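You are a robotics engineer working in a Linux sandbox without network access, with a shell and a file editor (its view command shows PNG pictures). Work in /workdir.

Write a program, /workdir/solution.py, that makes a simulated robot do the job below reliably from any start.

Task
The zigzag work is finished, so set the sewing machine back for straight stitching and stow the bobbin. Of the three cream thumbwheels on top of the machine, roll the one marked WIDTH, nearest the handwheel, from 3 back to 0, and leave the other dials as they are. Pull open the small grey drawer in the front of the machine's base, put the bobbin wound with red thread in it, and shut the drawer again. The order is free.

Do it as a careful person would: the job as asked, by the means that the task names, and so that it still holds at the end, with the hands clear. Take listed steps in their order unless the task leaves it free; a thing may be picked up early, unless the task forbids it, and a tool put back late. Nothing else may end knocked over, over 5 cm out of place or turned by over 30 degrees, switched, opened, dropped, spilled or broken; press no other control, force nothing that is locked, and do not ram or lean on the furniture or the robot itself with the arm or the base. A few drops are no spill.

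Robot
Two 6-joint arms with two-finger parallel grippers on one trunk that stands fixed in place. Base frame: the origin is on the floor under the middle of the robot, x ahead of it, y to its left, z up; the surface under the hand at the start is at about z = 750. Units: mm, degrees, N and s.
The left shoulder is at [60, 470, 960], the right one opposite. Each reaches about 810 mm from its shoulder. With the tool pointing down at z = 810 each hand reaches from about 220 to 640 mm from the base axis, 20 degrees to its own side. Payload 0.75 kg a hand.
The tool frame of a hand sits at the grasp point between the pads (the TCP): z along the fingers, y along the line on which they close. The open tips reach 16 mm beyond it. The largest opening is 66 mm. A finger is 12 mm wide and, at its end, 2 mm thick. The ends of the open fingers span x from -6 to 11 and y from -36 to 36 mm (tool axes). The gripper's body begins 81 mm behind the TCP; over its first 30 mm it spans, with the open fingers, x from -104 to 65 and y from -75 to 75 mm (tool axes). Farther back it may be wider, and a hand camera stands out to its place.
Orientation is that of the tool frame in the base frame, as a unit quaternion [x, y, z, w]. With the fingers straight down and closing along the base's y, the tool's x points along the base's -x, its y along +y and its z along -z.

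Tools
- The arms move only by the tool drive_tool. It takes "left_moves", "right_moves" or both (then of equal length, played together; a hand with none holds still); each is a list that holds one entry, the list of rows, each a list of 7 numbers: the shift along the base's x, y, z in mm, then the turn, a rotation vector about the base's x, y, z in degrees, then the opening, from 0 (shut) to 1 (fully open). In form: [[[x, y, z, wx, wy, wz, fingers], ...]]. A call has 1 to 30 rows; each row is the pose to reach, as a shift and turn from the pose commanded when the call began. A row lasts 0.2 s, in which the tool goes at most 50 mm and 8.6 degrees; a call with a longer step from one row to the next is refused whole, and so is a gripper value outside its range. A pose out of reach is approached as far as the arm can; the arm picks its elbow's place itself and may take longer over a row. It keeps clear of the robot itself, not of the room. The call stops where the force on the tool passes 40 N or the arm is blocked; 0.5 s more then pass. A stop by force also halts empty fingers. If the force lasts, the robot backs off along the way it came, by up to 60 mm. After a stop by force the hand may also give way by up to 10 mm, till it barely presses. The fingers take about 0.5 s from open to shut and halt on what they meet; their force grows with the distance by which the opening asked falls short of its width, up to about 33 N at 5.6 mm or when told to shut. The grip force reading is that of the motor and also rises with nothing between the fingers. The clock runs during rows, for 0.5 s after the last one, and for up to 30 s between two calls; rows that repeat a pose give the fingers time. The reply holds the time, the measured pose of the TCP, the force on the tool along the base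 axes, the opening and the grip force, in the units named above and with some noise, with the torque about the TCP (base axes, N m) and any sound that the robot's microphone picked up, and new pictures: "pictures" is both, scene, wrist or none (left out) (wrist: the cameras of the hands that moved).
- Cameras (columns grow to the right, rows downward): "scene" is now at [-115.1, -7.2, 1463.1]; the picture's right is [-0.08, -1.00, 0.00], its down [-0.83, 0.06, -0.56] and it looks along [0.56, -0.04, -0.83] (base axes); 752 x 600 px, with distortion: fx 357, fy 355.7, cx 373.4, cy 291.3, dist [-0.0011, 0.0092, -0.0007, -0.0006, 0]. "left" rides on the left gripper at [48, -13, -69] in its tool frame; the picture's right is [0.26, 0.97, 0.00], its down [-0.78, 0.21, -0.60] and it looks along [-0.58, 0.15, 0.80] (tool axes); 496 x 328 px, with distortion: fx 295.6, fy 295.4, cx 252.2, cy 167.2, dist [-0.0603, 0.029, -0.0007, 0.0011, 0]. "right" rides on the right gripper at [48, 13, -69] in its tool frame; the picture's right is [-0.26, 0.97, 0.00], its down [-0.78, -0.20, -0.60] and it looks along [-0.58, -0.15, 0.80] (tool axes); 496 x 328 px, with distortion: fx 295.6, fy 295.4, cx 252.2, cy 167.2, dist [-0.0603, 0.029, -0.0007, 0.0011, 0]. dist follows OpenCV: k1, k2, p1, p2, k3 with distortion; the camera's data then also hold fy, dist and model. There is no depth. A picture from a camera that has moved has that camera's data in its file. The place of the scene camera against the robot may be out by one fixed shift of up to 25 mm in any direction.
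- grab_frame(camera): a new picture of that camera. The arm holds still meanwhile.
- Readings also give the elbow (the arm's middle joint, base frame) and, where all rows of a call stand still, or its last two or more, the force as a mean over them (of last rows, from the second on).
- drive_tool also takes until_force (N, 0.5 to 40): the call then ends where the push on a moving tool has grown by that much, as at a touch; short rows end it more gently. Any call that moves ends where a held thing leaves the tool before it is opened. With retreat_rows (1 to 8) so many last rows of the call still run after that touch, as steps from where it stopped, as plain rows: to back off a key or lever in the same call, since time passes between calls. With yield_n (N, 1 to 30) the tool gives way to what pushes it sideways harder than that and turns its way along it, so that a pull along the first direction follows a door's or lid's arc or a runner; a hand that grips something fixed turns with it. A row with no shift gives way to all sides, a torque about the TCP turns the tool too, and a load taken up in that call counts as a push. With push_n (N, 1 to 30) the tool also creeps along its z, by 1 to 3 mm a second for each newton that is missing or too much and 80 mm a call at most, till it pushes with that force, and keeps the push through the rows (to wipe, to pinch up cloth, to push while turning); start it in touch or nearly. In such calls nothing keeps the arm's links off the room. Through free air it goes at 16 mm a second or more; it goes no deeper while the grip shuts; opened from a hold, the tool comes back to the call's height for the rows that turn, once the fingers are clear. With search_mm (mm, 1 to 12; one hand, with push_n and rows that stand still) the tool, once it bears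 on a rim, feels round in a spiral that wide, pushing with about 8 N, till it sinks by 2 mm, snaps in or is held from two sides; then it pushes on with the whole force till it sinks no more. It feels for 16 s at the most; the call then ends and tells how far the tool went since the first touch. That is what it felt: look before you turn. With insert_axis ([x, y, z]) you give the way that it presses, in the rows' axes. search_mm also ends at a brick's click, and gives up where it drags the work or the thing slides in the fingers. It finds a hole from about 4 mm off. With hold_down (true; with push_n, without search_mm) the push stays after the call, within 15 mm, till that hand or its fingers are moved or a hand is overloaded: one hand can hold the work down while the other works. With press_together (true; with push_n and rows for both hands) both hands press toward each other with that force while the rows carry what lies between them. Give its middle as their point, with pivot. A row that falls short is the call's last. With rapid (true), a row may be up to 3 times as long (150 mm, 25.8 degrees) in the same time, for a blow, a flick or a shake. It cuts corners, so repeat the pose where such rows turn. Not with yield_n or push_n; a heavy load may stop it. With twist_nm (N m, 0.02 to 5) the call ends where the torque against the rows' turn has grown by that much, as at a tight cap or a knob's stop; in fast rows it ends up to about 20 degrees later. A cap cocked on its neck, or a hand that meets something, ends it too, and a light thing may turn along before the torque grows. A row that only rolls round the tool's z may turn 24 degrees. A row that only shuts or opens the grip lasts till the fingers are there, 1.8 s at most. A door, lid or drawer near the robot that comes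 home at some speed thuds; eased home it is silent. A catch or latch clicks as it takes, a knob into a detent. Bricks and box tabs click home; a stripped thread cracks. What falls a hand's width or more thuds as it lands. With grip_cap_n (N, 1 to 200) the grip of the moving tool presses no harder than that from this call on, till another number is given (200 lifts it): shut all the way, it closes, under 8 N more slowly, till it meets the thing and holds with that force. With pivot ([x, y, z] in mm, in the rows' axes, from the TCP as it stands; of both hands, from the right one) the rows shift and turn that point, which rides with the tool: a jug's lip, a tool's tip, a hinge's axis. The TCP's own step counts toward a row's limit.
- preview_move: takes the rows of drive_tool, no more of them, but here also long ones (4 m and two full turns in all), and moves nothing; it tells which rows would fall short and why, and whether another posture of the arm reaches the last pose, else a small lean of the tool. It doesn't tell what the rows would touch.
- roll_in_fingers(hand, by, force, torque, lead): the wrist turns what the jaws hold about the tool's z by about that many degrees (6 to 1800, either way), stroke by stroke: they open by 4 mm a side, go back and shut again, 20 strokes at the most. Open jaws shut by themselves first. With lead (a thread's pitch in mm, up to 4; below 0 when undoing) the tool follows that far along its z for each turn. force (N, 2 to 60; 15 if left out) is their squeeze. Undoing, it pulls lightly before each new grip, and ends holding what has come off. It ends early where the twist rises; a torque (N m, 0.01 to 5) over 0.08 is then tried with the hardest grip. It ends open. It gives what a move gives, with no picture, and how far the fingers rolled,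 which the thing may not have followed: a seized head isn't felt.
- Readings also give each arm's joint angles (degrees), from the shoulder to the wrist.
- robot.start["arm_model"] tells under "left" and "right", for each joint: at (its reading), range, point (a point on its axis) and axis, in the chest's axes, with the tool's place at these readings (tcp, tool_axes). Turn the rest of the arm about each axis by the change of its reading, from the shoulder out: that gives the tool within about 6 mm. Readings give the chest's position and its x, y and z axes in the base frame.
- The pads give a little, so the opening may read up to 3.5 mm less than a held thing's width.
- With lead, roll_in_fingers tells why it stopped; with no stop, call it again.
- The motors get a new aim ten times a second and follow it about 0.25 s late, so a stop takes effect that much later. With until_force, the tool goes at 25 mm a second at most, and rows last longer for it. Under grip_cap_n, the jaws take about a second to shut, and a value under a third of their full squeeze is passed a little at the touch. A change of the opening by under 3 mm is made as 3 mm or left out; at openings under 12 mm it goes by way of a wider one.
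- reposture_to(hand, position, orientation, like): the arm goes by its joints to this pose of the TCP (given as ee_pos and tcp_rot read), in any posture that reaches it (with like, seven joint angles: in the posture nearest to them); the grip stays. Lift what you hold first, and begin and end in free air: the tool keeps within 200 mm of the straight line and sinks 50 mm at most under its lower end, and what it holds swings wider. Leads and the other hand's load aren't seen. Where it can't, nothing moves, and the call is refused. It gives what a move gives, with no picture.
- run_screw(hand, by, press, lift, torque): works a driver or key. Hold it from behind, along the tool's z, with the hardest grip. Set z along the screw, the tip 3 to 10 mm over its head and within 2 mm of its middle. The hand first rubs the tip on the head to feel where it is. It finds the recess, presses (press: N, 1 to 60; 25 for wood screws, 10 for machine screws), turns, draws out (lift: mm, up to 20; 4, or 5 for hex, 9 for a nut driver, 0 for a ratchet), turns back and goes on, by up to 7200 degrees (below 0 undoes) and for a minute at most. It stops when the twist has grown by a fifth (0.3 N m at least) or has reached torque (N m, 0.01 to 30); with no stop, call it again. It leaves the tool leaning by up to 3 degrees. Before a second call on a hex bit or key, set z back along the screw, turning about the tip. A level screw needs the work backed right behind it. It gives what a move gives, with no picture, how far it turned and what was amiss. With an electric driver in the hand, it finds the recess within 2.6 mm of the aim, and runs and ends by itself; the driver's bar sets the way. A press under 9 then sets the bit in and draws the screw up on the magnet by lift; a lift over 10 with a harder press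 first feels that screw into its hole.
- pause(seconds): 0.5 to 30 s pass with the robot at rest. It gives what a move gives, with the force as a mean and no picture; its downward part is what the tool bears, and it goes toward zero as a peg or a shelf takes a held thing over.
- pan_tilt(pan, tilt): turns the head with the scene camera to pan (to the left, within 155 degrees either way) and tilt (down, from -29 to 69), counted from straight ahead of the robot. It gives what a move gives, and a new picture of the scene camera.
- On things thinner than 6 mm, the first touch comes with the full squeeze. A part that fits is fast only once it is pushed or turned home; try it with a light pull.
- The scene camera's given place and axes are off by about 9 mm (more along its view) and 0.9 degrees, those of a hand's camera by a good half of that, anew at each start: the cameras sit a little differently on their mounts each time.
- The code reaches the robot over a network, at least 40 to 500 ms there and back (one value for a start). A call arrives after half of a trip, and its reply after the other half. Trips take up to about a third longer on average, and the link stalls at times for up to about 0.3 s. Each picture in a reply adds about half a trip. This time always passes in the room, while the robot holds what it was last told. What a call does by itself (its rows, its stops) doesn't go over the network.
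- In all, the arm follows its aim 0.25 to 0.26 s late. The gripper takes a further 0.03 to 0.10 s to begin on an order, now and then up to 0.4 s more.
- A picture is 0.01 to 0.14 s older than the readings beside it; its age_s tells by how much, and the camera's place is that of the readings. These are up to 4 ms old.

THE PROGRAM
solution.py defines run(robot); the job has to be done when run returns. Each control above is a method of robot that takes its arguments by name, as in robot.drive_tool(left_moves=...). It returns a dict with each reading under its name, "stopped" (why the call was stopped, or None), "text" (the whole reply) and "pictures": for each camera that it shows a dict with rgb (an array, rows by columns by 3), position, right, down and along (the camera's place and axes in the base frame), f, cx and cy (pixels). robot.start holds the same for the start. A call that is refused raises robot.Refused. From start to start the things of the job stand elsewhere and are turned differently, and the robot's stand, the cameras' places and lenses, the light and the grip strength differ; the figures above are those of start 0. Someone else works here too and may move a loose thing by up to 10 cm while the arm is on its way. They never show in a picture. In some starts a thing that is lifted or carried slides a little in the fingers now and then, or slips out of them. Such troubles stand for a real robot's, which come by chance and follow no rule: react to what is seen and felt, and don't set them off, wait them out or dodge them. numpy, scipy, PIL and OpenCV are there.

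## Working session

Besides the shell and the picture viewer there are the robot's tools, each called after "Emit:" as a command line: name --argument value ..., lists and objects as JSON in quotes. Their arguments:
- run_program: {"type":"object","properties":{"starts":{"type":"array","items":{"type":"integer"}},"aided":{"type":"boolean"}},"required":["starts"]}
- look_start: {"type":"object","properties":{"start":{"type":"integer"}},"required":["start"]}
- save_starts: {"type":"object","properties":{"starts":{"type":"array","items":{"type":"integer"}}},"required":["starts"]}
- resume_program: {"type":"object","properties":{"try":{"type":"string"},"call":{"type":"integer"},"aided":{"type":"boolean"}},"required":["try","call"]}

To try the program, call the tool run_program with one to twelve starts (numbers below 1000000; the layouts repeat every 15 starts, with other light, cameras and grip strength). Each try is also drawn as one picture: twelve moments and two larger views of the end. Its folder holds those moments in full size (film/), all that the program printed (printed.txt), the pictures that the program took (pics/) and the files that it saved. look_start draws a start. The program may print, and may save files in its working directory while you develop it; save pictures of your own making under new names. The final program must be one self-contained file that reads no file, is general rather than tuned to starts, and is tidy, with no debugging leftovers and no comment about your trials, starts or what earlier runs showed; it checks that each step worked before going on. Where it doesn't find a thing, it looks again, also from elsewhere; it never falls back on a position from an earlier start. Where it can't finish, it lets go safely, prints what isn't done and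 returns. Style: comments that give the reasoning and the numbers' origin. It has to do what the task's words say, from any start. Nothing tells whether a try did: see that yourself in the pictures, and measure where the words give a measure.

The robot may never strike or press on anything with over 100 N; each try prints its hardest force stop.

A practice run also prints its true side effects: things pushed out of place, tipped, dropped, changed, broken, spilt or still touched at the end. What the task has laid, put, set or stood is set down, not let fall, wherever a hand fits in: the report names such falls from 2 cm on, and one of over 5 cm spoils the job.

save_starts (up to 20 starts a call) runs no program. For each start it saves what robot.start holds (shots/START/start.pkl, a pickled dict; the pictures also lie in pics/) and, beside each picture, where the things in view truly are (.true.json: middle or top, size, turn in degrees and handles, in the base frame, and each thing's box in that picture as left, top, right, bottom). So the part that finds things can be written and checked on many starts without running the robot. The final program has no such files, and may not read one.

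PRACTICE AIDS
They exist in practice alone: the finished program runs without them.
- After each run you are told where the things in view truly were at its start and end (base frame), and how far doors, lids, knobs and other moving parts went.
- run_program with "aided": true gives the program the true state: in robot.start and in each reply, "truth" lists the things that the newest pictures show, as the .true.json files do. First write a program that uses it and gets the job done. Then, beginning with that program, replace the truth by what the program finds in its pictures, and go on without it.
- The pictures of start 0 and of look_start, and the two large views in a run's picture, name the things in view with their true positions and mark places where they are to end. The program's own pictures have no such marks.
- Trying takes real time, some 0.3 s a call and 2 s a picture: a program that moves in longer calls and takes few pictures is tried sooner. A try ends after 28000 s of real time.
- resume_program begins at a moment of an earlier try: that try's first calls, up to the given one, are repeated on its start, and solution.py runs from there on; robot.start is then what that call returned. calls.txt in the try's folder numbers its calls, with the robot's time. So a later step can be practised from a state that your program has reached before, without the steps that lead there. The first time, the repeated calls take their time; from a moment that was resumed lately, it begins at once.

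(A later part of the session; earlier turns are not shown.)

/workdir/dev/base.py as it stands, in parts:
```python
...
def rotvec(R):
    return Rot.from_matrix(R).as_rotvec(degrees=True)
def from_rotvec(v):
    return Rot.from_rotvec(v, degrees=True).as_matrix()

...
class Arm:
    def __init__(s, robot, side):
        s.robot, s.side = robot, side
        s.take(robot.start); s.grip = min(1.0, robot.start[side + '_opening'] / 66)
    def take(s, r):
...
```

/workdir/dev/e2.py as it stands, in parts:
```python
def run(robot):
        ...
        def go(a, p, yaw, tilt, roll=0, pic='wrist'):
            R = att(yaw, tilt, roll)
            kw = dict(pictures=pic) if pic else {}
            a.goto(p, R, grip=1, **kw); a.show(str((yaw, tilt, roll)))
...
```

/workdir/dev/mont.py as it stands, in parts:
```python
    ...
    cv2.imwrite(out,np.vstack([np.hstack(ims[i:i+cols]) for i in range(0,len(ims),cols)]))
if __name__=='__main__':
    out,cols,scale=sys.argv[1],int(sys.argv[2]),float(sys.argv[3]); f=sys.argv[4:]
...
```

View /workdir/v/a.png

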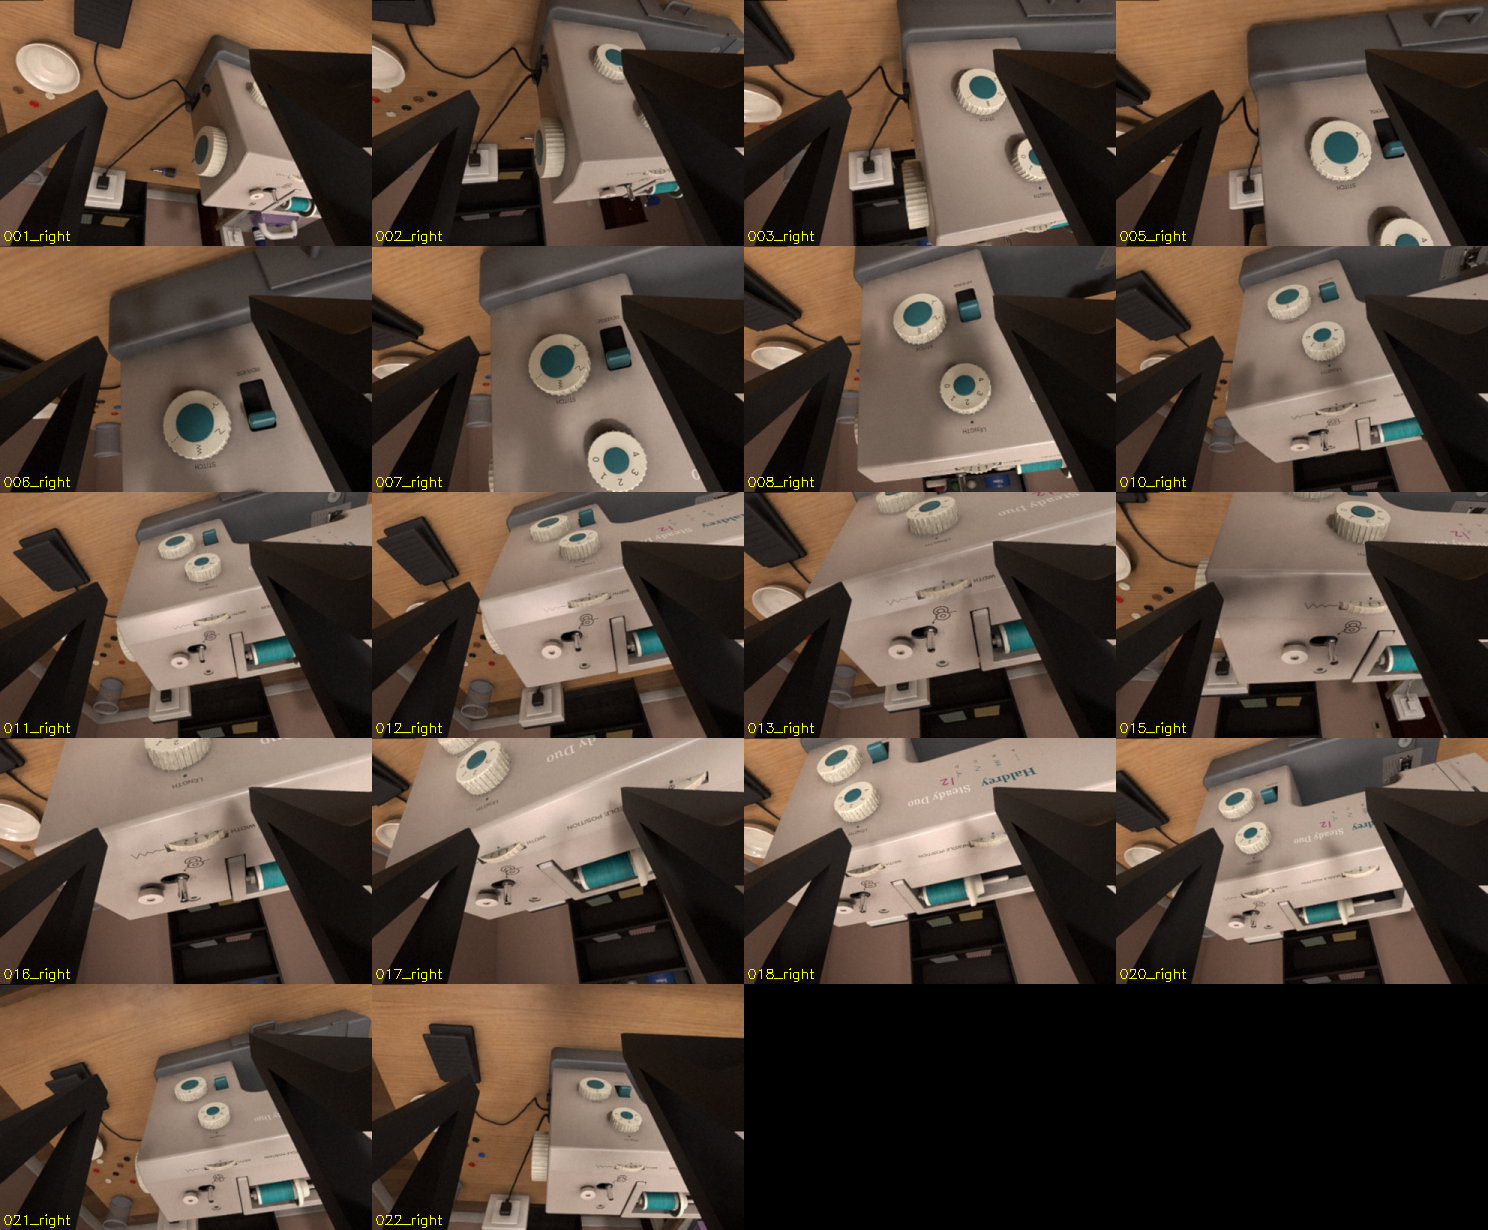

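View /workdir/v/b.png

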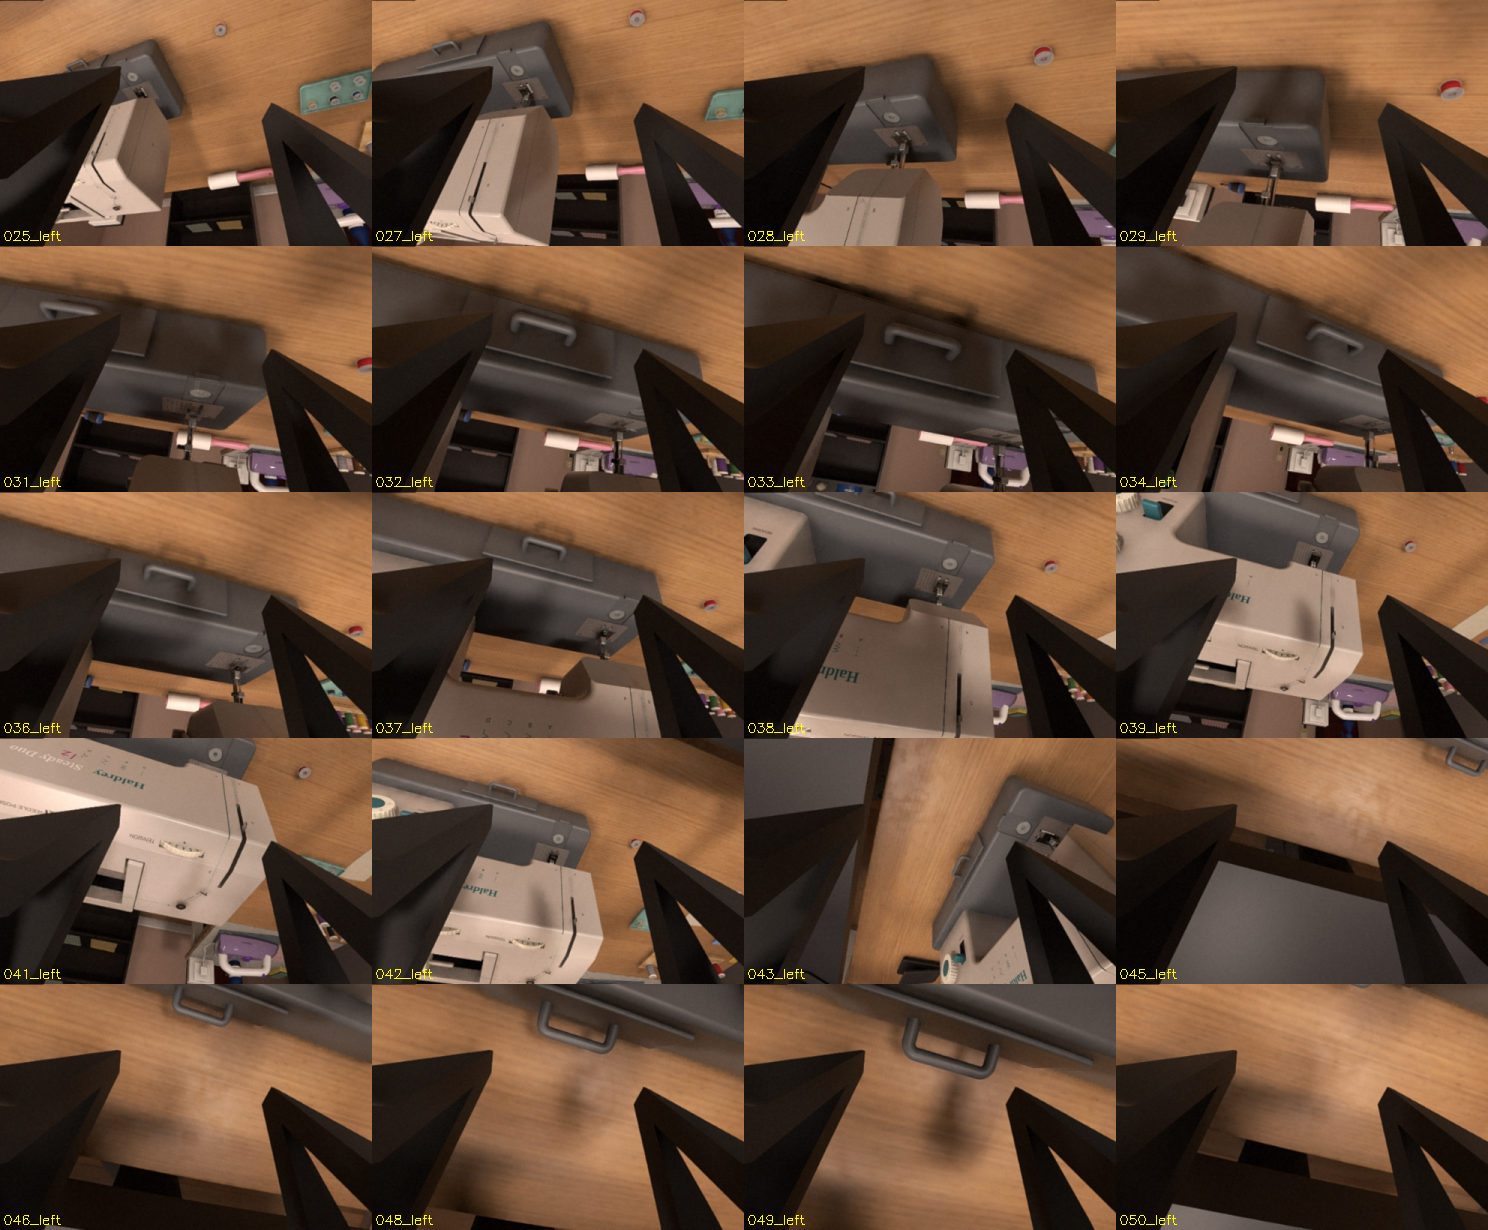

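```bash
cd /workdir/dev && cat > sfm.py <<'EOF'
from base import *
import itertools, scipy.sparse as sp
from scipy.optimize import least_squares
np.set_printoptions(precision=1,suppress=True,linewidth=200)
V=[]
for run in ['002_start0','003_start0']:
    for i,(n,kw,r) in enumerate(pickle.load(open(f'../runs/{run}/log.pkl','rb'))):
        for c,p in r.get('pictures',{}).items():
            if c=='scene' or (i==0 and run[2]=='3'): continue
            if r[c+'_opening']<60: continue
            V.append(dict(name=f'{run[:3]}_{i}_{c}',cam=c,pic=p,r=r,R=np.array([p['right'],p['down'],p['along']]).T,t=np.array(p['position'])))
masks={}
for c in('left','right'):
    mx=np.percentile([v['pic']['rgb'].max(2) for v in V if v['cam']==c],90,axis=0)
    masks[c]=cv2.erode((mx>95).astype(np.uint8),np.ones((9,9)))
sift=cv2.SIFT_create(contrastThreshold=0.015)
for v in V:
    p=v['pic']; g=cv2.cvtColor(p['rgb'],cv2.COLOR_RGB2GRAY); g=cv2.createCLAHE(2,(4,4)).apply(g)
    k,d=sift.detectAndCompute(g,masks[v['cam']]*255)
    K=np.array([[p['f'],0,p['cx']],[0,p['fy'],p['cy']],[0,0,1]])
    v['uv']=np.array([x.pt for x in k])-0.25
    v['n']=cv2.undistortPoints(v['uv'][:,None],K,p['dist'])[:,0]; d=np.sqrt(d/d.sum(1,keepdims=True)); v['d']=d.astype(np.float32)
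    u,_,w=np.linalg.svd(v['R']); v['R']=u@w
par={}
def find(a):
    while par.setdefault(a,a)!=a: a=par[a]
    return a
bf=cv2.BFMatcher()
for i,j in itertools.combinations(range(len(V)),2):
    a,b=V[i],V[j]
    if np.linalg.norm(a['t']-b['t'])>260: continue
    m=[x for x,y in bf.knnMatch(a['d'],b['d'],k=2) if x.distance<0.78*y.distance]
    if len(m)<10: continue
    A=a['n'][[x.queryIdx for x in m]];B=b['n'][[x.trainIdx for x in m]]
    ra=np.c_[A,np.ones(len(A))]@a['R'].T; rb=np.c_[B,np.ones(len(A))]@b['R'].T
    nn=np.cross(b['t']-a['t'],ra); nn/=np.linalg.norm(nn,axis=1)[:,None]
    ok=np.abs((nn*rb).sum(1)/np.linalg.norm(rb,axis=1))<0.15
    if ok.sum()<10: continue
    m=[x for x,o in zip(m,ok) if o];A=A[ok];B=B[ok]
    E,inl=cv2.findEssentialMat(A,B,np.eye(3),cv2.RANSAC,0.999,1.0/295)
    if inl is None or inl.sum()<10: continue
    for x,o in zip(m,inl.ravel()):
        if o: par[find((i,x.queryIdx))]=find((j,x.trainIdx))
tr={}
for a in list(par): tr.setdefault(find(a),[]).append(a)
tr=[t for t in tr.values() if len(t)>=3 and len({a[0] for a in t})==len(t)]
print(len(V),len(tr))
def tri(t):
    A=np.zeros((3,3));b=np.zeros(3)
    for i,k in t:
        d=V[i]['R']@np.r_[V[i]['n'][k],1];d/=np.linalg.norm(d);M=np.eye(3)-np.outer(d,d);A+=M;b+=M@V[i]['t']
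    return np.linalg.solve(A+1e-9*np.eye(3),b)
X=np.array([tri(t) for t in tr])
keep=[i for i,t in enumerate(tr) if all(((X[i]-V[a]['t'])@V[a]['R'])[2]>50 for a,k in t) and np.linalg.norm(X[i]-[400,0,900])<1500]
tr=[tr[i] for i in keep];X=X[keep]
R0=np.array([v['R'] for v in V]);T0=np.array([v['t'] for v in V]);nv=len(V)
R=R0.copy();T=T0.copy()
def obs(): return [np.array(x) for x in zip(*[(i,j,V[i]['n'][k]) for j,t in enumerate(tr) for i,k in t])]
def skew(v):
    S=np.zeros((len(v),3,3));S[:,0,1]=-v[:,2];S[:,0,2]=v[:,1];S[:,1,2]=-v[:,0];return S-S.transpose(0,2,1)
from scipy.sparse.linalg import spsolve
for rnd,(sc,its) in enumerate([(10,15),(3,15),(1,15),(0.7,15)]):
    I,J,N=obs()
    for it in range(its):
        D=X[J]-T[I];C=np.einsum('nij,ni->nj',R[I],D);z=np.maximum(C[:,2],20)
        e=295*(C[:,:2]/z[:,None]-N);en=np.linalg.norm(e,axis=1);w=1/np.sqrt(1+(en/sc)**2)/0.4
        P=np.zeros((len(I),2,3));P[:,0,0]=P[:,1,1]=295/z;P[:,:,2]=-295*C[:,:2]/z[:,None]**2
        JX=np.einsum('nab,ncb->nac',P,R[I]);JW=JX@skew(D)
        blk=np.concatenate([JW,-JX,JX],2)*w[:,None,None]
        cols=np.concatenate([6*I[:,None]+np.arange(6),6*nv+3*J[:,None]+np.arange(3)],1)
        A=sp.csr_matrix((blk.ravel(),(np.repeat(np.arange(2*len(I)),9),np.repeat(cols,2,0).ravel())),shape=(2*len(I),6*nv+3*len(X)))
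        pw=np.r_[np.tile([1/0.07**2]*3+[1/8.**2]*3,nv),np.zeros(3*len(X))]
        pr=np.r_[np.c_[Rot.from_matrix(R@R0.transpose(0,2,1)).as_rotvec(),T-T0].ravel(),np.zeros(3*len(X))]
        H=(A.T@A+sp.diags(pw+1e-5)).tocsc();dx=-spsolve(H+1e-4*sp.diags(H.diagonal())*(it<5),A.T@(e*w[:,None]).ravel()+pw*pr)
        d=dx[:6*nv].reshape(-1,6);R=Rot.from_rotvec(d[:,:3]).as_matrix()@R;T=T+d[:,3:];X=X+dx[6*nv:].reshape(-1,3)
    print(sc,len(I),np.median(en))
    bad=set(J[en>max(4*sc,2.5)]);keep=[j for j in range(len(tr)) if j not in bad];tr=[tr[j] for j in keep];X=X[keep]
I,J,N=obs()
for i,v in enumerate(V):
    v['Rt'],v['tt'],v['cnt']=R[i],T[i],(I==i).sum()
    print(v['name'],v['cnt'],'dpos',T[i]-T0[i],'drot',rotvec(R[i]@R0[i].T))
pickle.dump((V,X,tr),open('sfm.pkl','wb'))
EOF
time python3 sfm.py
```

```text
49 593
10 2066 0.6932080165739156
3 1914 0.4442815539015011
1 1819 0.3135327219351193
0.7 1691 0.2621624445011579
002_0_right 7 dpos [-1.1 -2.6  1.4] drot [ 1.8 -2.1 -1.5]
002_0_left 7 dpos [ 2.  -1.9 -1.4] drot [ 0.4 -1.6  2.2]
002_1_right 58 dpos [1.6 3.  2.7] drot [ 1.9  0.3 -1.4]
002_2_right 59 dpos [1.7 2.9 4.3] drot [ 2.2  0.3 -1.5]
002_3_right 54 dpos [3.6 2.4 3.8] drot [ 2.3  0.1 -1.7]
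002_7_right 41 dpos [2.8 1.3 3.1] drot [ 2.3  0.3 -1.7]
002_9_left 21 dpos [ 5.3 -2.3 -0.7] drot [-1.  -0.4  2.6]
002_10_left 5 dpos [2.2 0.3 9.1] drot [-0.4  0.8  2.4]
002_12_left 28 dpos [-2.6 -3.3 -0.2] drot [-1.7  0.9  1. ]
002_13_left 23 dpos [-2.7 -2.4 -3.8] drot [-1.8  0.8  0.9]
002_14_left 4 dpos [-9.8 -1.3 -2.5] drot [-1.9  1.   0.6]
003_1_right 15 dpos [-7.6 -2.1 -5.6] drot [ 3.4 -1.2 -1.9]
003_2_right 23 dpos [-5.9  3.5  0.7] drot [ 3.   0.  -2.3]
003_3_right 32 dpos [-3.   4.8 -0.4] drot [ 2.1  0.4 -2.7]
003_4_right 18 dpos [-1.8  4.1 -3.4] drot [ 1.9 -0.1 -2.9]
003_5_right 14 dpos [ 2.7  3.1 -1.4] drot [ 1.8  0.6 -2.4]
003_6_right 25 dpos [ 2.9  5.2 -2.3] drot [ 1.7  0.7 -2.6]
003_7_right 35 dpos [ 2.2  3.9 -0.7] drot [ 1.8  0.5 -2.1]
003_8_right 80 dpos [2.2 3.4 2. ] drot [ 2.1  0.  -1.8]
003_9_right 85 dpos [3.4 2.6 3.4] drot [ 1.9 -0.1 -1.3]
003_10_right 73 dpos [4.3 1.3 4. ] drot [ 2.  -0.3 -1.3]
003_11_right 80 dpos [5.6 1.9 3.8] drot [ 2.2 -0.2 -1.5]
003_12_right 35 dpos [0.7 2.5 3.2] drot [ 2.7 -0.2 -2. ]
003_13_right 67 dpos [4.1 2.6 3.2] drot [ 2.2  0.1 -1.8]
003_14_right 39 dpos [6.5 3.2 3.9] drot [ 1.9  0.1 -1.3]
003_15_right 79 dpos [5.6 5.2 3.5] drot [ 1.8  0.  -1.5]
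003_16_right 82 dpos [4.6 5.4 3. ] drot [ 1.7  0.1 -1.1]
003_17_right 77 dpos [2.6 4.1 3.4] drot [ 1.8  0.  -1.3]
003_18_right 34 dpos [-2.6  3.3  1.4] drot [ 2.3 -0.2 -1.7]
003_20_left 22 dpos [-4.7 -6.4  2.7] drot [ 0.3 -1.1  3. ]
003_21_left 47 dpos [-1.3 -1.2 -2.7] drot [-0.8 -0.5  2.4]
003_22_left 27 dpos [ 0.6 -1.  -3.9] drot [-0.8 -0.4  2.5]
003_23_left 14 dpos [ 0.1 -0.7 -3.1] drot [-0.8  0.4  2.2]
003_24_left 6 dpos [-1.  -1.7 -3.1] drot [-1.2  0.6  1.3]
003_25_left 43 dpos [-2.1 -1.8 -3. ] drot [-1.5  0.5  1. ]
003_26_left 31 dpos [-1.8 -2.9 -4. ] drot [-1.7  0.6  1.1]
003_27_left 14 dpos [-1.5 -5.9 -3.4] drot [-1.4  0.5  1.3]
003_28_left 31 dpos [-2.1 -4.6 -2.4] drot [-1.   0.4  1.4]
003_29_left 36 dpos [-2.1 -3.7  0.7] drot [-1.2  0.5  1.4]
003_30_left 35 dpos [-0.6 -5.4 -4.2] drot [-0.9 -0.3  2. ]
003_31_left 40 dpos [-2.6 -5.3 -3.5] drot [-0.8 -0.6  1.9]
003_32_left 20 dpos [-2.  -6.2 -0.7] drot [-0.5 -0.8  1.8]
003_33_left 30 dpos [-3.6 -5.4 -2.9] drot [-0.1 -0.8  2. ]
003_34_left 17 dpos [-6.7 -1.7 -1.8] drot [ 0.1 -1.4  2.8]
003_35_left 1 dpos [ 1.1 -0.   0.1] drot [-0.2 -1.5  1.1]
003_36_left 2 dpos [ 0.4 -0.1 -2.3] drot [-1.2 -0.8  4.4]
003_37_left 0 dpos [0. 0. 0.] drot [0. 0. 0.]
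003_38_left 0 dpos [0. 0. 0.] drot [0. 0. 0.]
003_39_left 0 dpos [0. 0. 0.] drot [-0.  0. -0.]
real	0m12.906s
user	0m17.088s
sys	0m0.700s
```

```bash
cd /workdir/dev && cat > align.py <<'EOF'
from base import *
np.set_printoptions(precision=2,suppress=True,linewidth=200)
V,X,tr=pickle.load(open('sfm.pkl','rb'))
def plane(sel):
    P=X[sel]; best=None; rng=np.random.default_rng(0)
    for _ in range(2000):
        a,b,c=P[rng.choice(len(P),3,replace=False)]; n=np.cross(b-a,c-a); 
        if np.linalg.norm(n)<1e-6: continue
        n/=np.linalg.norm(n); k=np.abs((P-a)@n)<1.0
        if best is None or k.sum()>best.sum(): best=k
    Q=P[best]; n=np.linalg.svd(Q-Q.mean(0))[2][2]; print(len(P),best.sum(),Q.mean(0),n,np.ptp(Q,axis=0)); return Q.mean(0),n
x,y,z=X.T
plane((abs(x-392)<12)&(z>830)&(z<1020)&(abs(y)<200))
plane((abs(z-750)<15)&(x<800))
plane((abs(z-1045)<12)&(x>425)&(x<520))
plane((abs(z-822)<12)&(x>365)&(x<520))
# teal discs
def blobs(v):
    im=v['pic']['rgb'].astype(float); t=(np.minimum(im[...,1],im[...,2])-im[...,0])/(im.sum(2)/3+20)
    n,l,st,c=cv2.connectedComponentsWithStats((t>0.12).astype(np.uint8)); return [(c[i],st[i,4]) for i in range(1,n)]
def proj(v,P):
    p=v['pic'];K=np.array([[p['f'],0,p['cx']],[0,p['fy'],p['cy']],[0,0,1]])
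    return cv2.projectPoints(((np.atleast_2d(P)-v['tt'])@v['Rt']).astype(float),np.zeros(3),np.zeros(3),K,p['dist'])[0][:,0]
def ray(v,uv):
    p=v['pic'];K=np.array([[p['f'],0,p['cx']],[0,p['fy'],p['cy']],[0,0,1]])
    d=v['Rt']@np.r_[cv2.undistortPoints(np.array([[uv]],float),K,p['dist'])[0,0],1];return d/np.linalg.norm(d)
for P in ([374,-90,984],[374,-121,904]):
  P=np.array(P,float)
  for gate in (25,5,2,1.2):
    A=np.zeros((3,3));b=np.zeros(3);n=0
    for v in V:
        if v['cnt']<20 or v['cam']!='right':continue
        u=proj(v,P)[0];B=[x for x in blobs(v) if x[1]>50 and np.linalg.norm(x[0]-u)<gate]
        if len(B)!=1: continue
        d=ray(v,B[0][0]);M=np.eye(3)-np.outer(d,d);A+=M;b+=M@v['tt'];n+=1
    P=np.linalg.solve(A,b)
  print(P,n)
EOF
python3 align.py
```

```text
19 13 [391.17 -35.75 974.05] [-1.    0.    0.02] [  3.2  214.54 108.31]
156 54 [412.7  -44.98 741.65] [-0.02 -0.    1.  ] [267.96 800.58   6.25]
74 35 [ 460.46  -82.91 1043.53] [-0.03  0.02  1.  ] [ 86.98 156.39   4.09]
23 11 [409.08  88.06 815.83] [ 0.01 -0.01 -1.  ] [104.6  387.31   2.96]
[377.33 -92.76 979.78] 11
[ 378.47 -124.18  897.57] 10
```

```bash
cd /workdir/dev && cat >> align.py <<'EOF'
    
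pf,nf=plane((abs(x-392)<12)&(z>830)&(z<1020)&(abs(y)<200)); pt,nt=plane((abs(z-750)<15)&(x<800))
nf*=np.sign(nf[0]); nt*=np.sign(nt[2])
A=Rot.align_vectors([[1,0,0],[0,0,1]],[nf,nt],[1,2])[0].as_matrix()
d1,d2=A@[377.33,-92.76,979.78],A@[378.47,-124.18,897.57]
zt=(A@pt)[2]; s=(234+154)/(d1[2]+d2[2]-2*zt); print('scale',s,(d1-d2)*s, ((A@pf)[0]-d1[0])*s)
off=np.array([-62-s*(A@pf)[0],-105.5-s*(d1[1]+d2[1])/2,-s*zt])
for v in V: v['tt']=s*A@v['tt']+off; v['Rt']=A@v['Rt']
X=s*X@A.T+off
pickle.dump((V,X,tr),open('sfm2.pkl','wb'))
EOF
python3 align.py | tail -1; cat > ortho.py <<'EOF'
from base import *
def KK(p): return np.array([[p['f'],0,p['cx']],[0,p['fy'],p['cy']],[0,0,1]])
def proj(v,P):
    C=(np.reshape(P,(-1,3))-v['tt'])@v['Rt']; C[:,2]=np.maximum(C[:,2],1); x,y=C[:,0]/C[:,2],C[:,1]/C[:,2]; p=v['pic']
    k1,k2,p1,p2,k3=p['dist']; r=x*x+y*y; g=1+k1*r+k2*r*r
    return np.c_[p['f']*(x*g+2*p1*x*y+p2*(r+2*x*x))+p['cx'],p['fy']*(y*g+p1*(r+2*y*y)+2*p2*x*y)+p['cy']]
def ortho(vs,fn,ur,vr,k,grid=20,gain=1):
    """u to the right, v down; ranges may run backwards"""
    us=np.linspace(*ur,int(abs(ur[1]-ur[0])*k)+1); ws=np.linspace(*vr,int(abs(vr[1]-vr[0])*k)+1)
    U,W=np.meshgrid(us,ws); P=np.stack(np.broadcast_arrays(*fn(U,W)),-1); ims=[]
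    for v in vs:
        uv=proj(v,P).reshape(*U.shape,2).astype(np.float32)
        im=cv2.remap(v['pic']['rgb'],uv[...,0],uv[...,1],cv2.INTER_CUBIC).astype(float)
        if len(vs)>1: im[cv2.dilate((cv2.blur(im.max(2),(9,9))<45).astype(np.uint8),np.ones((7,7)))>0]=np.nan
        ims.append(im)
    im=np.clip(gain*np.nan_to_num(np.nanmedian(ims,0)),0,255).astype(np.uint8)[...,::-1].copy()
    ov=im.copy()
    for g in range(-400,400,grid):
        if min(ur)<=g<=max(ur):
            c=int(round(abs(g-ur[0])*k)); cv2.line(ov,(c,0),(c,9999),(255,0,0),1); cv2.putText(im,str(g),(c+1,10),0,0.35,(0,255,255),1); cv2.putText(ov,str(g),(c+1,10),0,0.35,(0,255,255),1)
        if min(vr)<=g<=max(vr):
            c=int(round(abs(g-vr[0])*k)); cv2.line(ov,(0,c),(9999,c),(255,0,0),1); cv2.putText(im,str(g),(1,c-2),0,0.35,(0,255,255),1); cv2.putText(ov,str(g),(1,c-2),0,0.35,(0,255,255),1)
    return cv2.addWeighted(im,0.75,ov,0.25,0)
if __name__=='__main__':
    import warnings; warnings.simplefilter('ignore')
    V,X,tr=pickle.load(open('sfm2.pkl','rb')); D={v['name']:v for v in V}
    g=lambda s:[D[n] for n in D if n[:3]=='003' and int(n.split('_')[1]) in s]
    a=ortho(g([3,4,5,6,7,8,15,16,21,28,29,30,31,32,33]),lambda u,w:(-62,u,w),(200,-220),(310,50),3.4)
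    b=ortho(g([9,10,11,13,15,16,17,31,32,33]),lambda u,w:(w,u,298),(200,-220),(80,-80),3.4)
    cv2.imwrite('../v/a.png',np.vstack([b,a]))
    s=X[(abs(X[:,0]-10)<50)&(abs(X[:,2]-298)<8)]; print(np.percentile(s[:,2],[10,25,50,75,90]))
    print(X[(abs(X[:,0]+42)<22)&(abs(X[:,2]-290)<15)].round(1).tolist())
EOF
python3 ortho.py
```

```text
scale 0.981647226934605 [-0.45 31.21 80.57] 13.367603553160205
[293.32923014 294.84683536 296.04419649 297.60645222 299.53538193]
[[-38.7, -103.9, 296.6], [-30.6, -94.1, 293.6], [-44.0, -86.3, 294.3], [-42.4, -77.8, 294.0], [-40.9, -29.9, 293.2], [-39.7, -110.7, 293.5], [-44.0, -92.6, 295.1], [-42.7, -41.2, 292.3], [-45.4, -95.7, 289.8], [-45.6, -93.1, 292.2], [-38.8, -75.3, 293.3], [-38.5, -108.1, 293.7], [-20.5, -100.8, 293.6], [-23.3, -97.3, 295.6], [-21.6, -95.2, 295.5], [-37.9, -108.3, 293.3], [-21.0, -105.6, 296.0], [-27.4, -93.9, 297.4], [-23.8, -105.1, 295.1], [-45.5, -92.3, 297.0], [-40.9, -63.4, 292.7], [-43.8, -99.0, 293.7], [-21.9, -103.6, 296.1], [-24.3, -95.7, 295.8], [-25.5, -94.2, 296.4], [-39.2, -73.1, 293.3], [-39.6, -131.9, 293.2], [-46.3, -86.1, 292.6], [-41.3, -84.8, 296.0], [-60.9, 144.1, 282.5], [-58.4, 148.3, 284.3], [-57.9, 155.6, 283.9]]
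```

View /workdir/v/a.png

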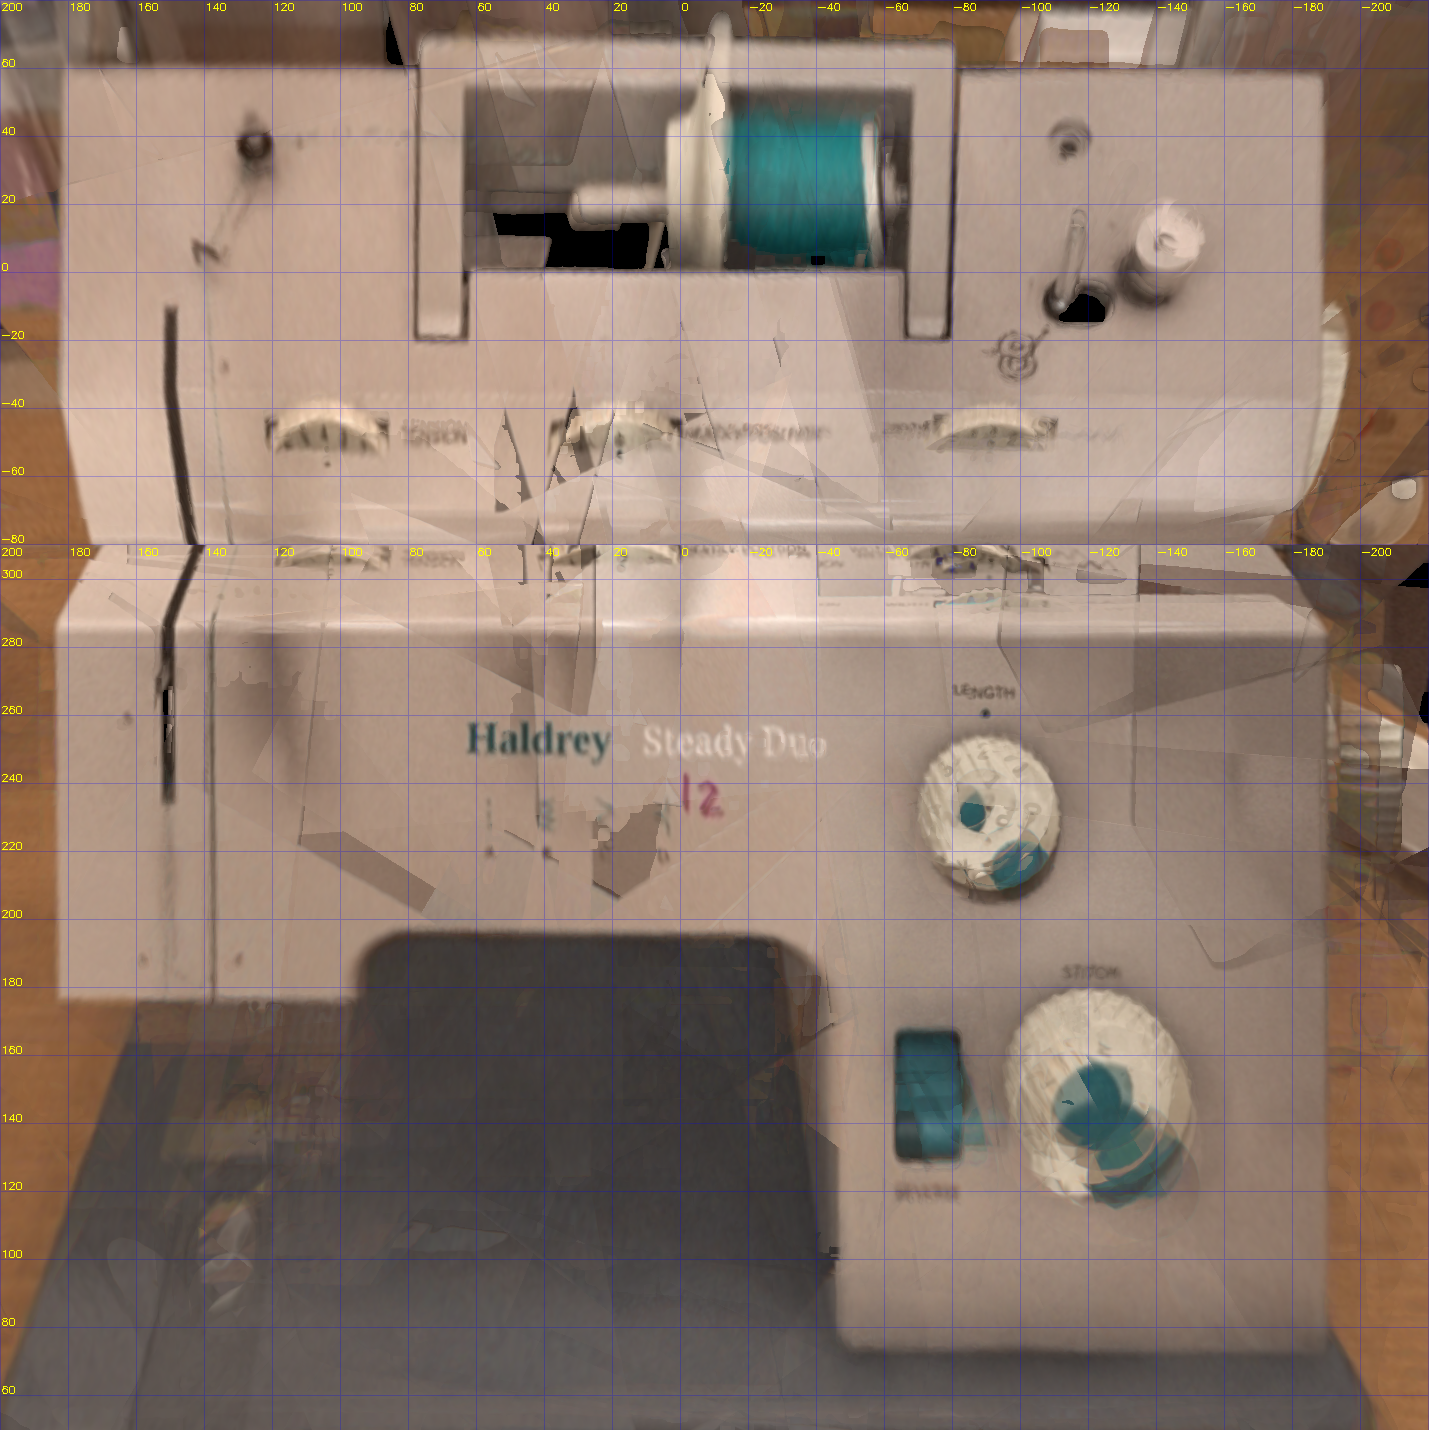

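```bash
cd /workdir/dev && cat > o2.py <<'EOF'
from ortho import *
import warnings; warnings.simplefilter('ignore')
V,X,tr=pickle.load(open('sfm2.pkl','rb')); D={v['name']:v for v in V}
g=lambda s:[D[n] for n in D if n[:3]=='003' and int(n.split('_')[1]) in s]
rows=[]
for s in ([29],[25],[4]):
    rows.append(ortho(g(s),lambda u,w:(-82,u,w),(210,-210),(80,-10),3.4,gain=2))
for s in ([21],[33]):
    rows.append(ortho(g(s),lambda u,w:(w,u,72),(210,-210),(90 if s==[21] else -50,-110),3.4,gain=1.6))
cv2.imwrite('../v/a.png',np.vstack(rows))
EOF
python3 o2.py
```

```text
(no output)
```

View /workdir/v/a.png

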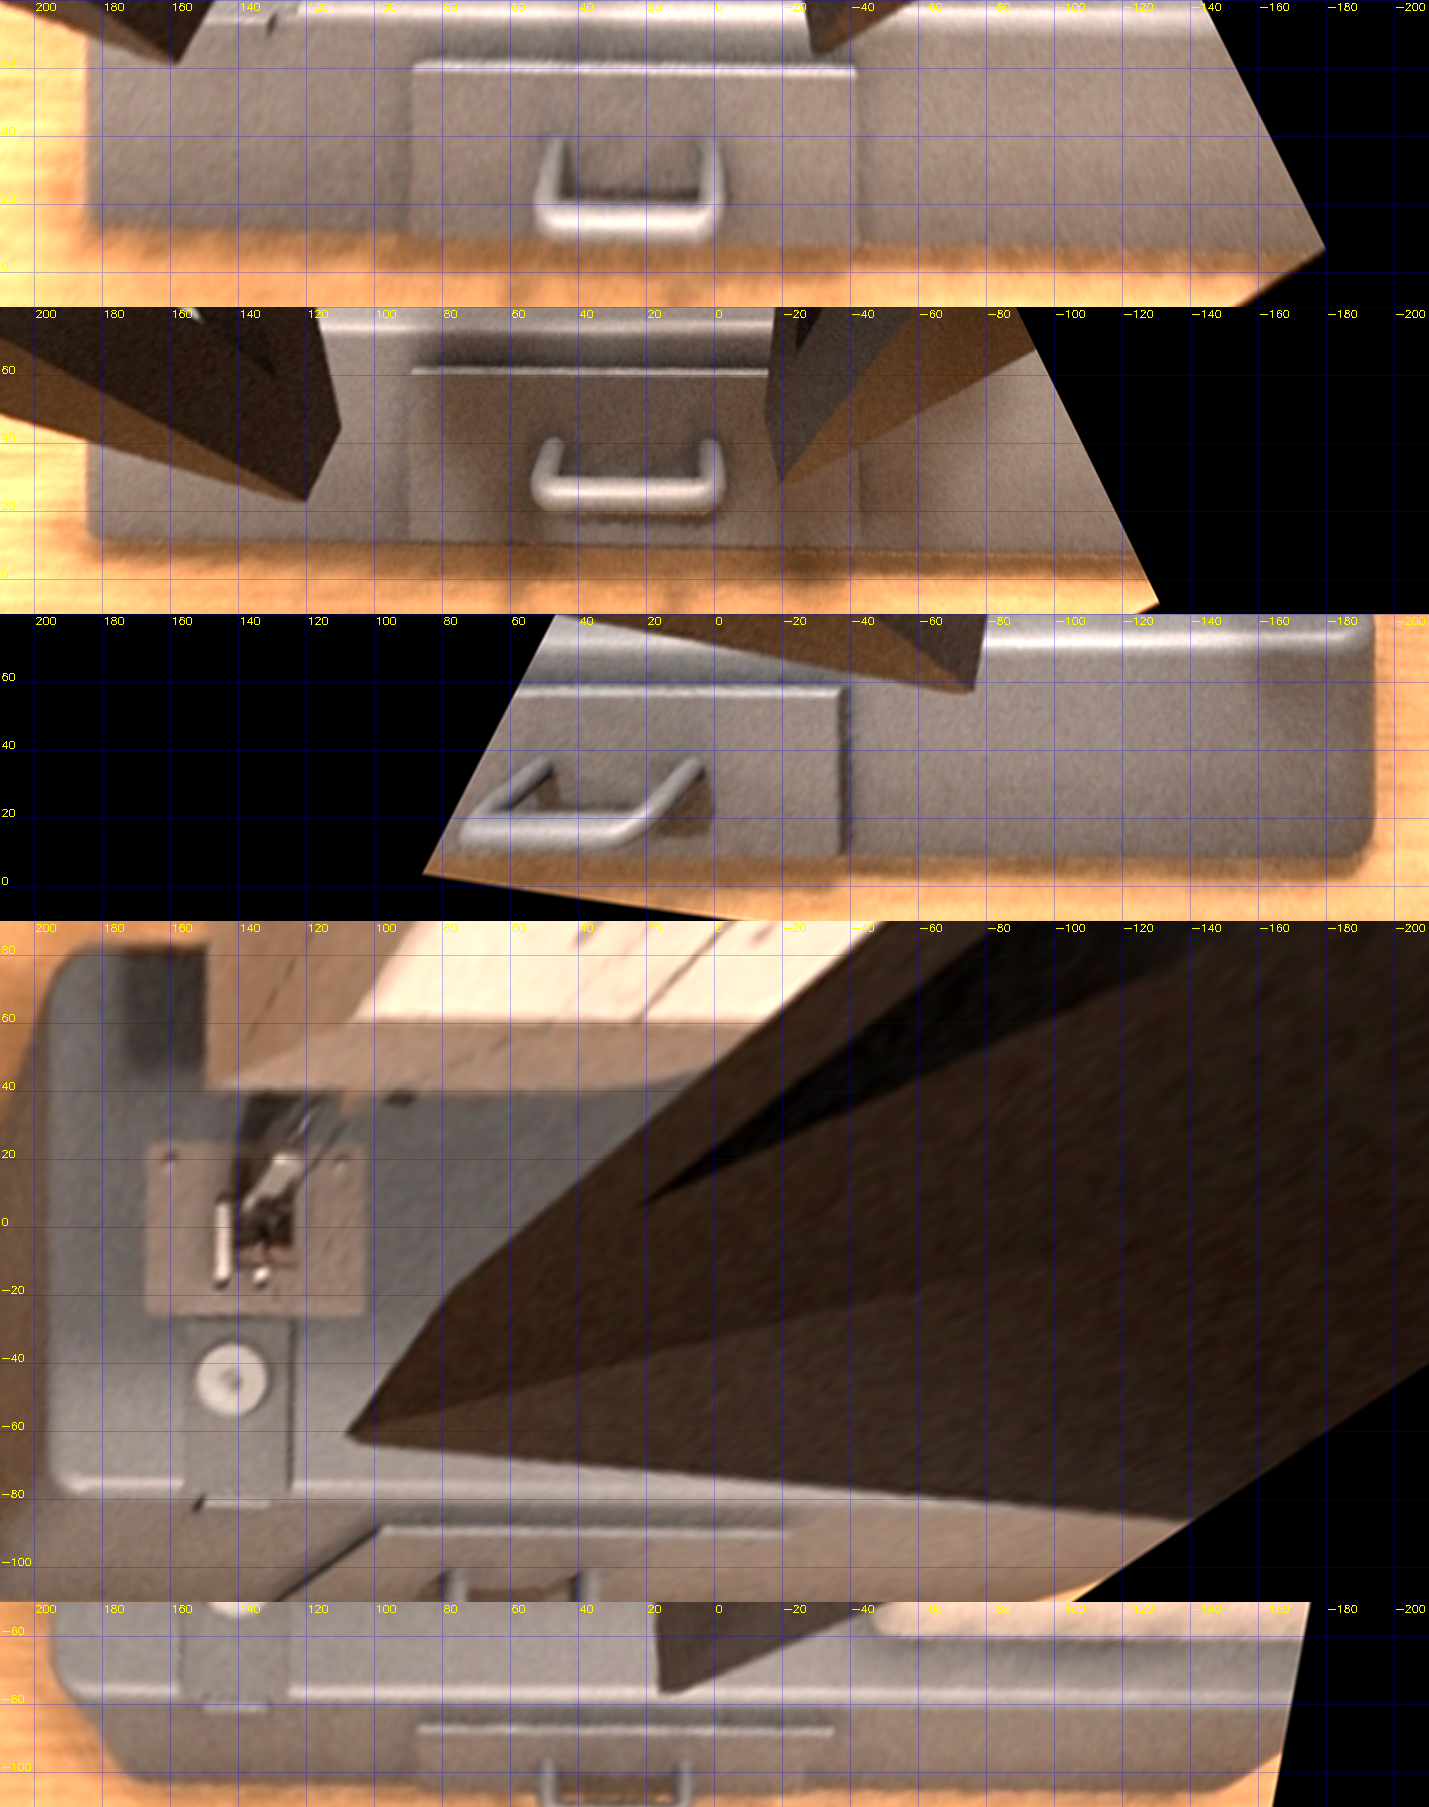

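```bash
cd /workdir/dev && python3 - <<'EOF'
import cv2,numpy as np
def g(f,x0,y0,w,h,k):
    a=cv2.imread(f)[y0:y0+h,x0:x0+w]; a=(255*(a/255.)**0.5).astype(np.uint8); a=cv2.resize(a,None,fx=k,fy=k,interpolation=cv2.INTER_CUBIC)
    for x in range(0,496,20):
        if x0<=x<x0+w: cv2.line(a,(int((x-x0+.5)*k),0),(int((x-x0+.5)*k),8),(0,255,255)); cv2.putText(a,str(x),(int((x-x0)*k),20),0,.35,(0,255,255))
    for y in range(0,328,20):
        if y0<=y<y0+h: cv2.line(a,(0,int((y-y0+.5)*k)),(8,int((y-y0+.5)*k)),(0,255,255)); cv2.putText(a,str(y),(10,int((y-y0)*k)+4),0,.35,(0,255,255))
    return a
a=g('../runs/003_start0/pics/049_left.png',0,50,496,200,3)
b=g('../runs/002_start0/pics/004_right.png',0,60,496,120,3)
cv2.imwrite('../v/a.png',np.vstack([a,b]))
EOF
```

```text
(no output)
```

View /workdir/v/a.png

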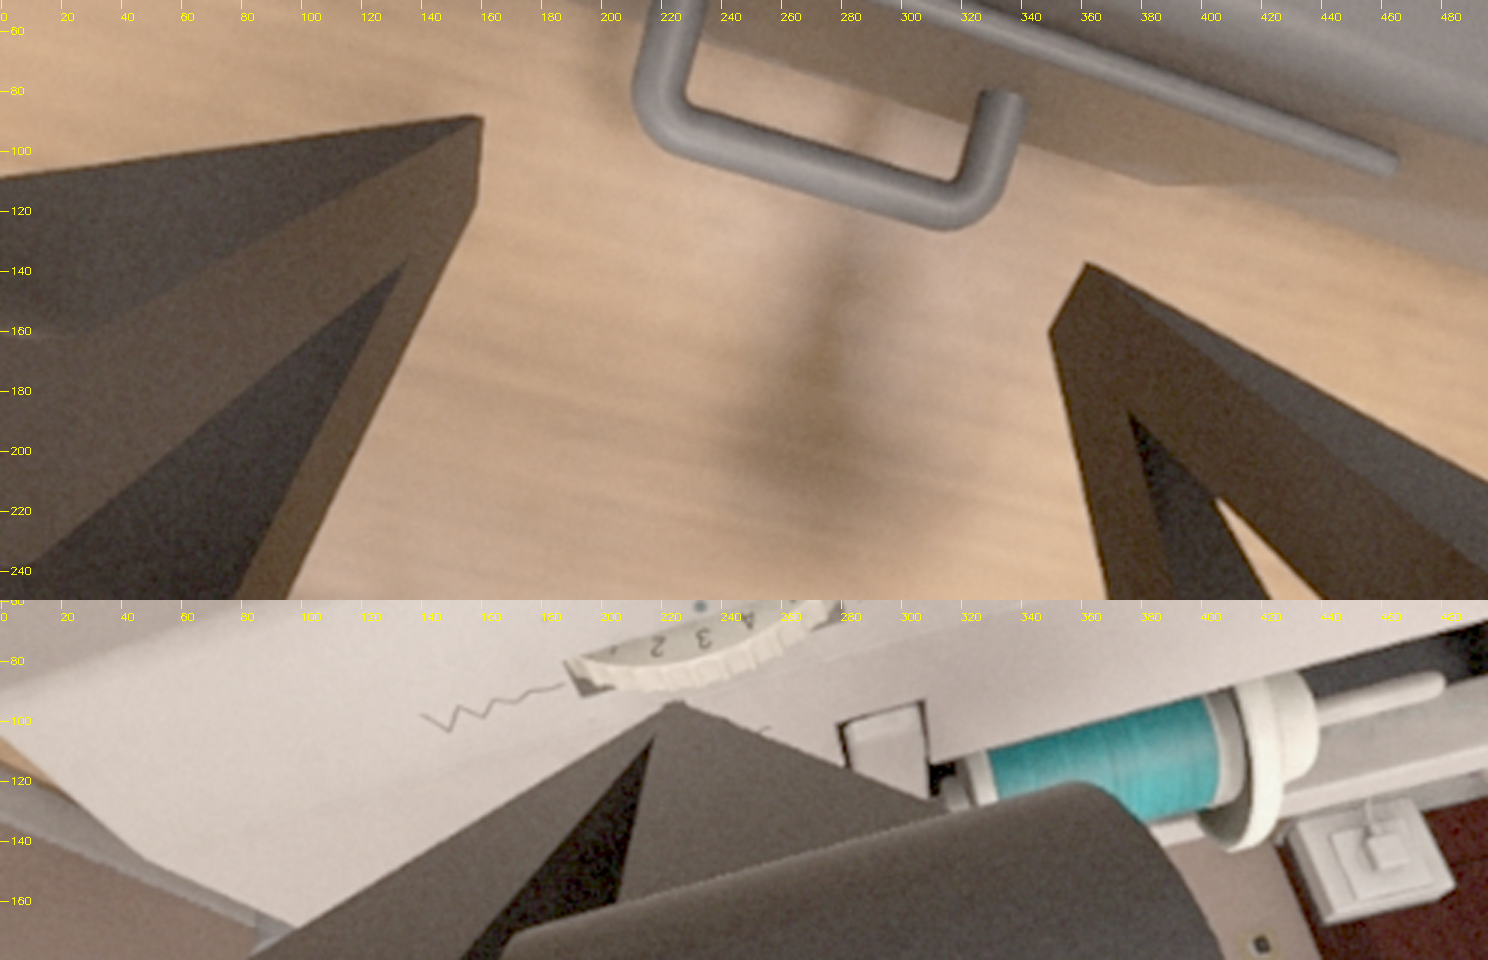

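Emit:
save_starts --starts '[15,16,17,18,19,20,21,22,23,24,25,26,27,28,29,30,31,32,33,34]'

```text
shots/15: start.pkl, pics/000_scene.true.json, pics/000_right.true.json, pics/000_left.true.json
shots/16: start.pkl, pics/000_scene.true.json, pics/000_right.true.json, pics/000_left.true.json
shots/17: start.pkl, pics/000_scene.true.json, pics/000_right.true.json, pics/000_left.true.json
shots/18: start.pkl, pics/000_scene.true.json, pics/000_right.true.json, pics/000_left.true.json
shots/19: start.pkl, pics/000_scene.true.json, pics/000_right.true.json, pics/000_left.true.json
shots/20: start.pkl, pics/000_scene.true.json, pics/000_right.true.json, pics/000_left.true.json
shots/21: start.pkl, pics/000_scene.true.json, pics/000_right.true.json, pics/000_left.true.json
shots/22: start.pkl, pics/000_scene.true.json, pics/000_right.true.json, pics/000_left.true.json
shots/23: start.pkl, pics/000_scene.true.json, pics/000_right.true.json, pics/000_left.true.json
shots/24: start.pkl, pics/000_scene.true.json, pics/000_right.true.json, pics/000_left.true.json
shots/25: start.pkl, pics/000_scene.true.json, pics/000_right.true.json, pics/000_left.true.json
shots/26: start.pkl, pics/000_scene.true.json, pics/000_right.true.json, pics/000_left.true.json
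shots/27: start.pkl, pics/000_scene.true.json, pics/000_right.true.json, pics/000_left.true.json
shots/28: start.pkl, pics/000_scene.true.json, pics/000_right.true.json, pics/000_left.true.json
shots/29: start.pkl, pics/000_scene.true.json, pics/000_right.true.json, pics/000_left.true.json
shots/30: start.pkl, pics/000_scene.true.json, pics/000_right.true.json, pics/000_left.true.json
shots/31: start.pkl, pics/000_scene.true.json, pics/000_right.true.json, pics/000_left.true.json
shots/32: start.pkl, pics/000_scene.true.json, pics/000_right.true.json, pics/000_left.true.json
shots/33: start.pkl, pics/000_scene.true.json, pics/000_right.true.json, pics/000_left.true.json
shots/34: start.pkl, pics/000_scene.true.json, pics/000_right.true.json, pics/000_left.true.json
```

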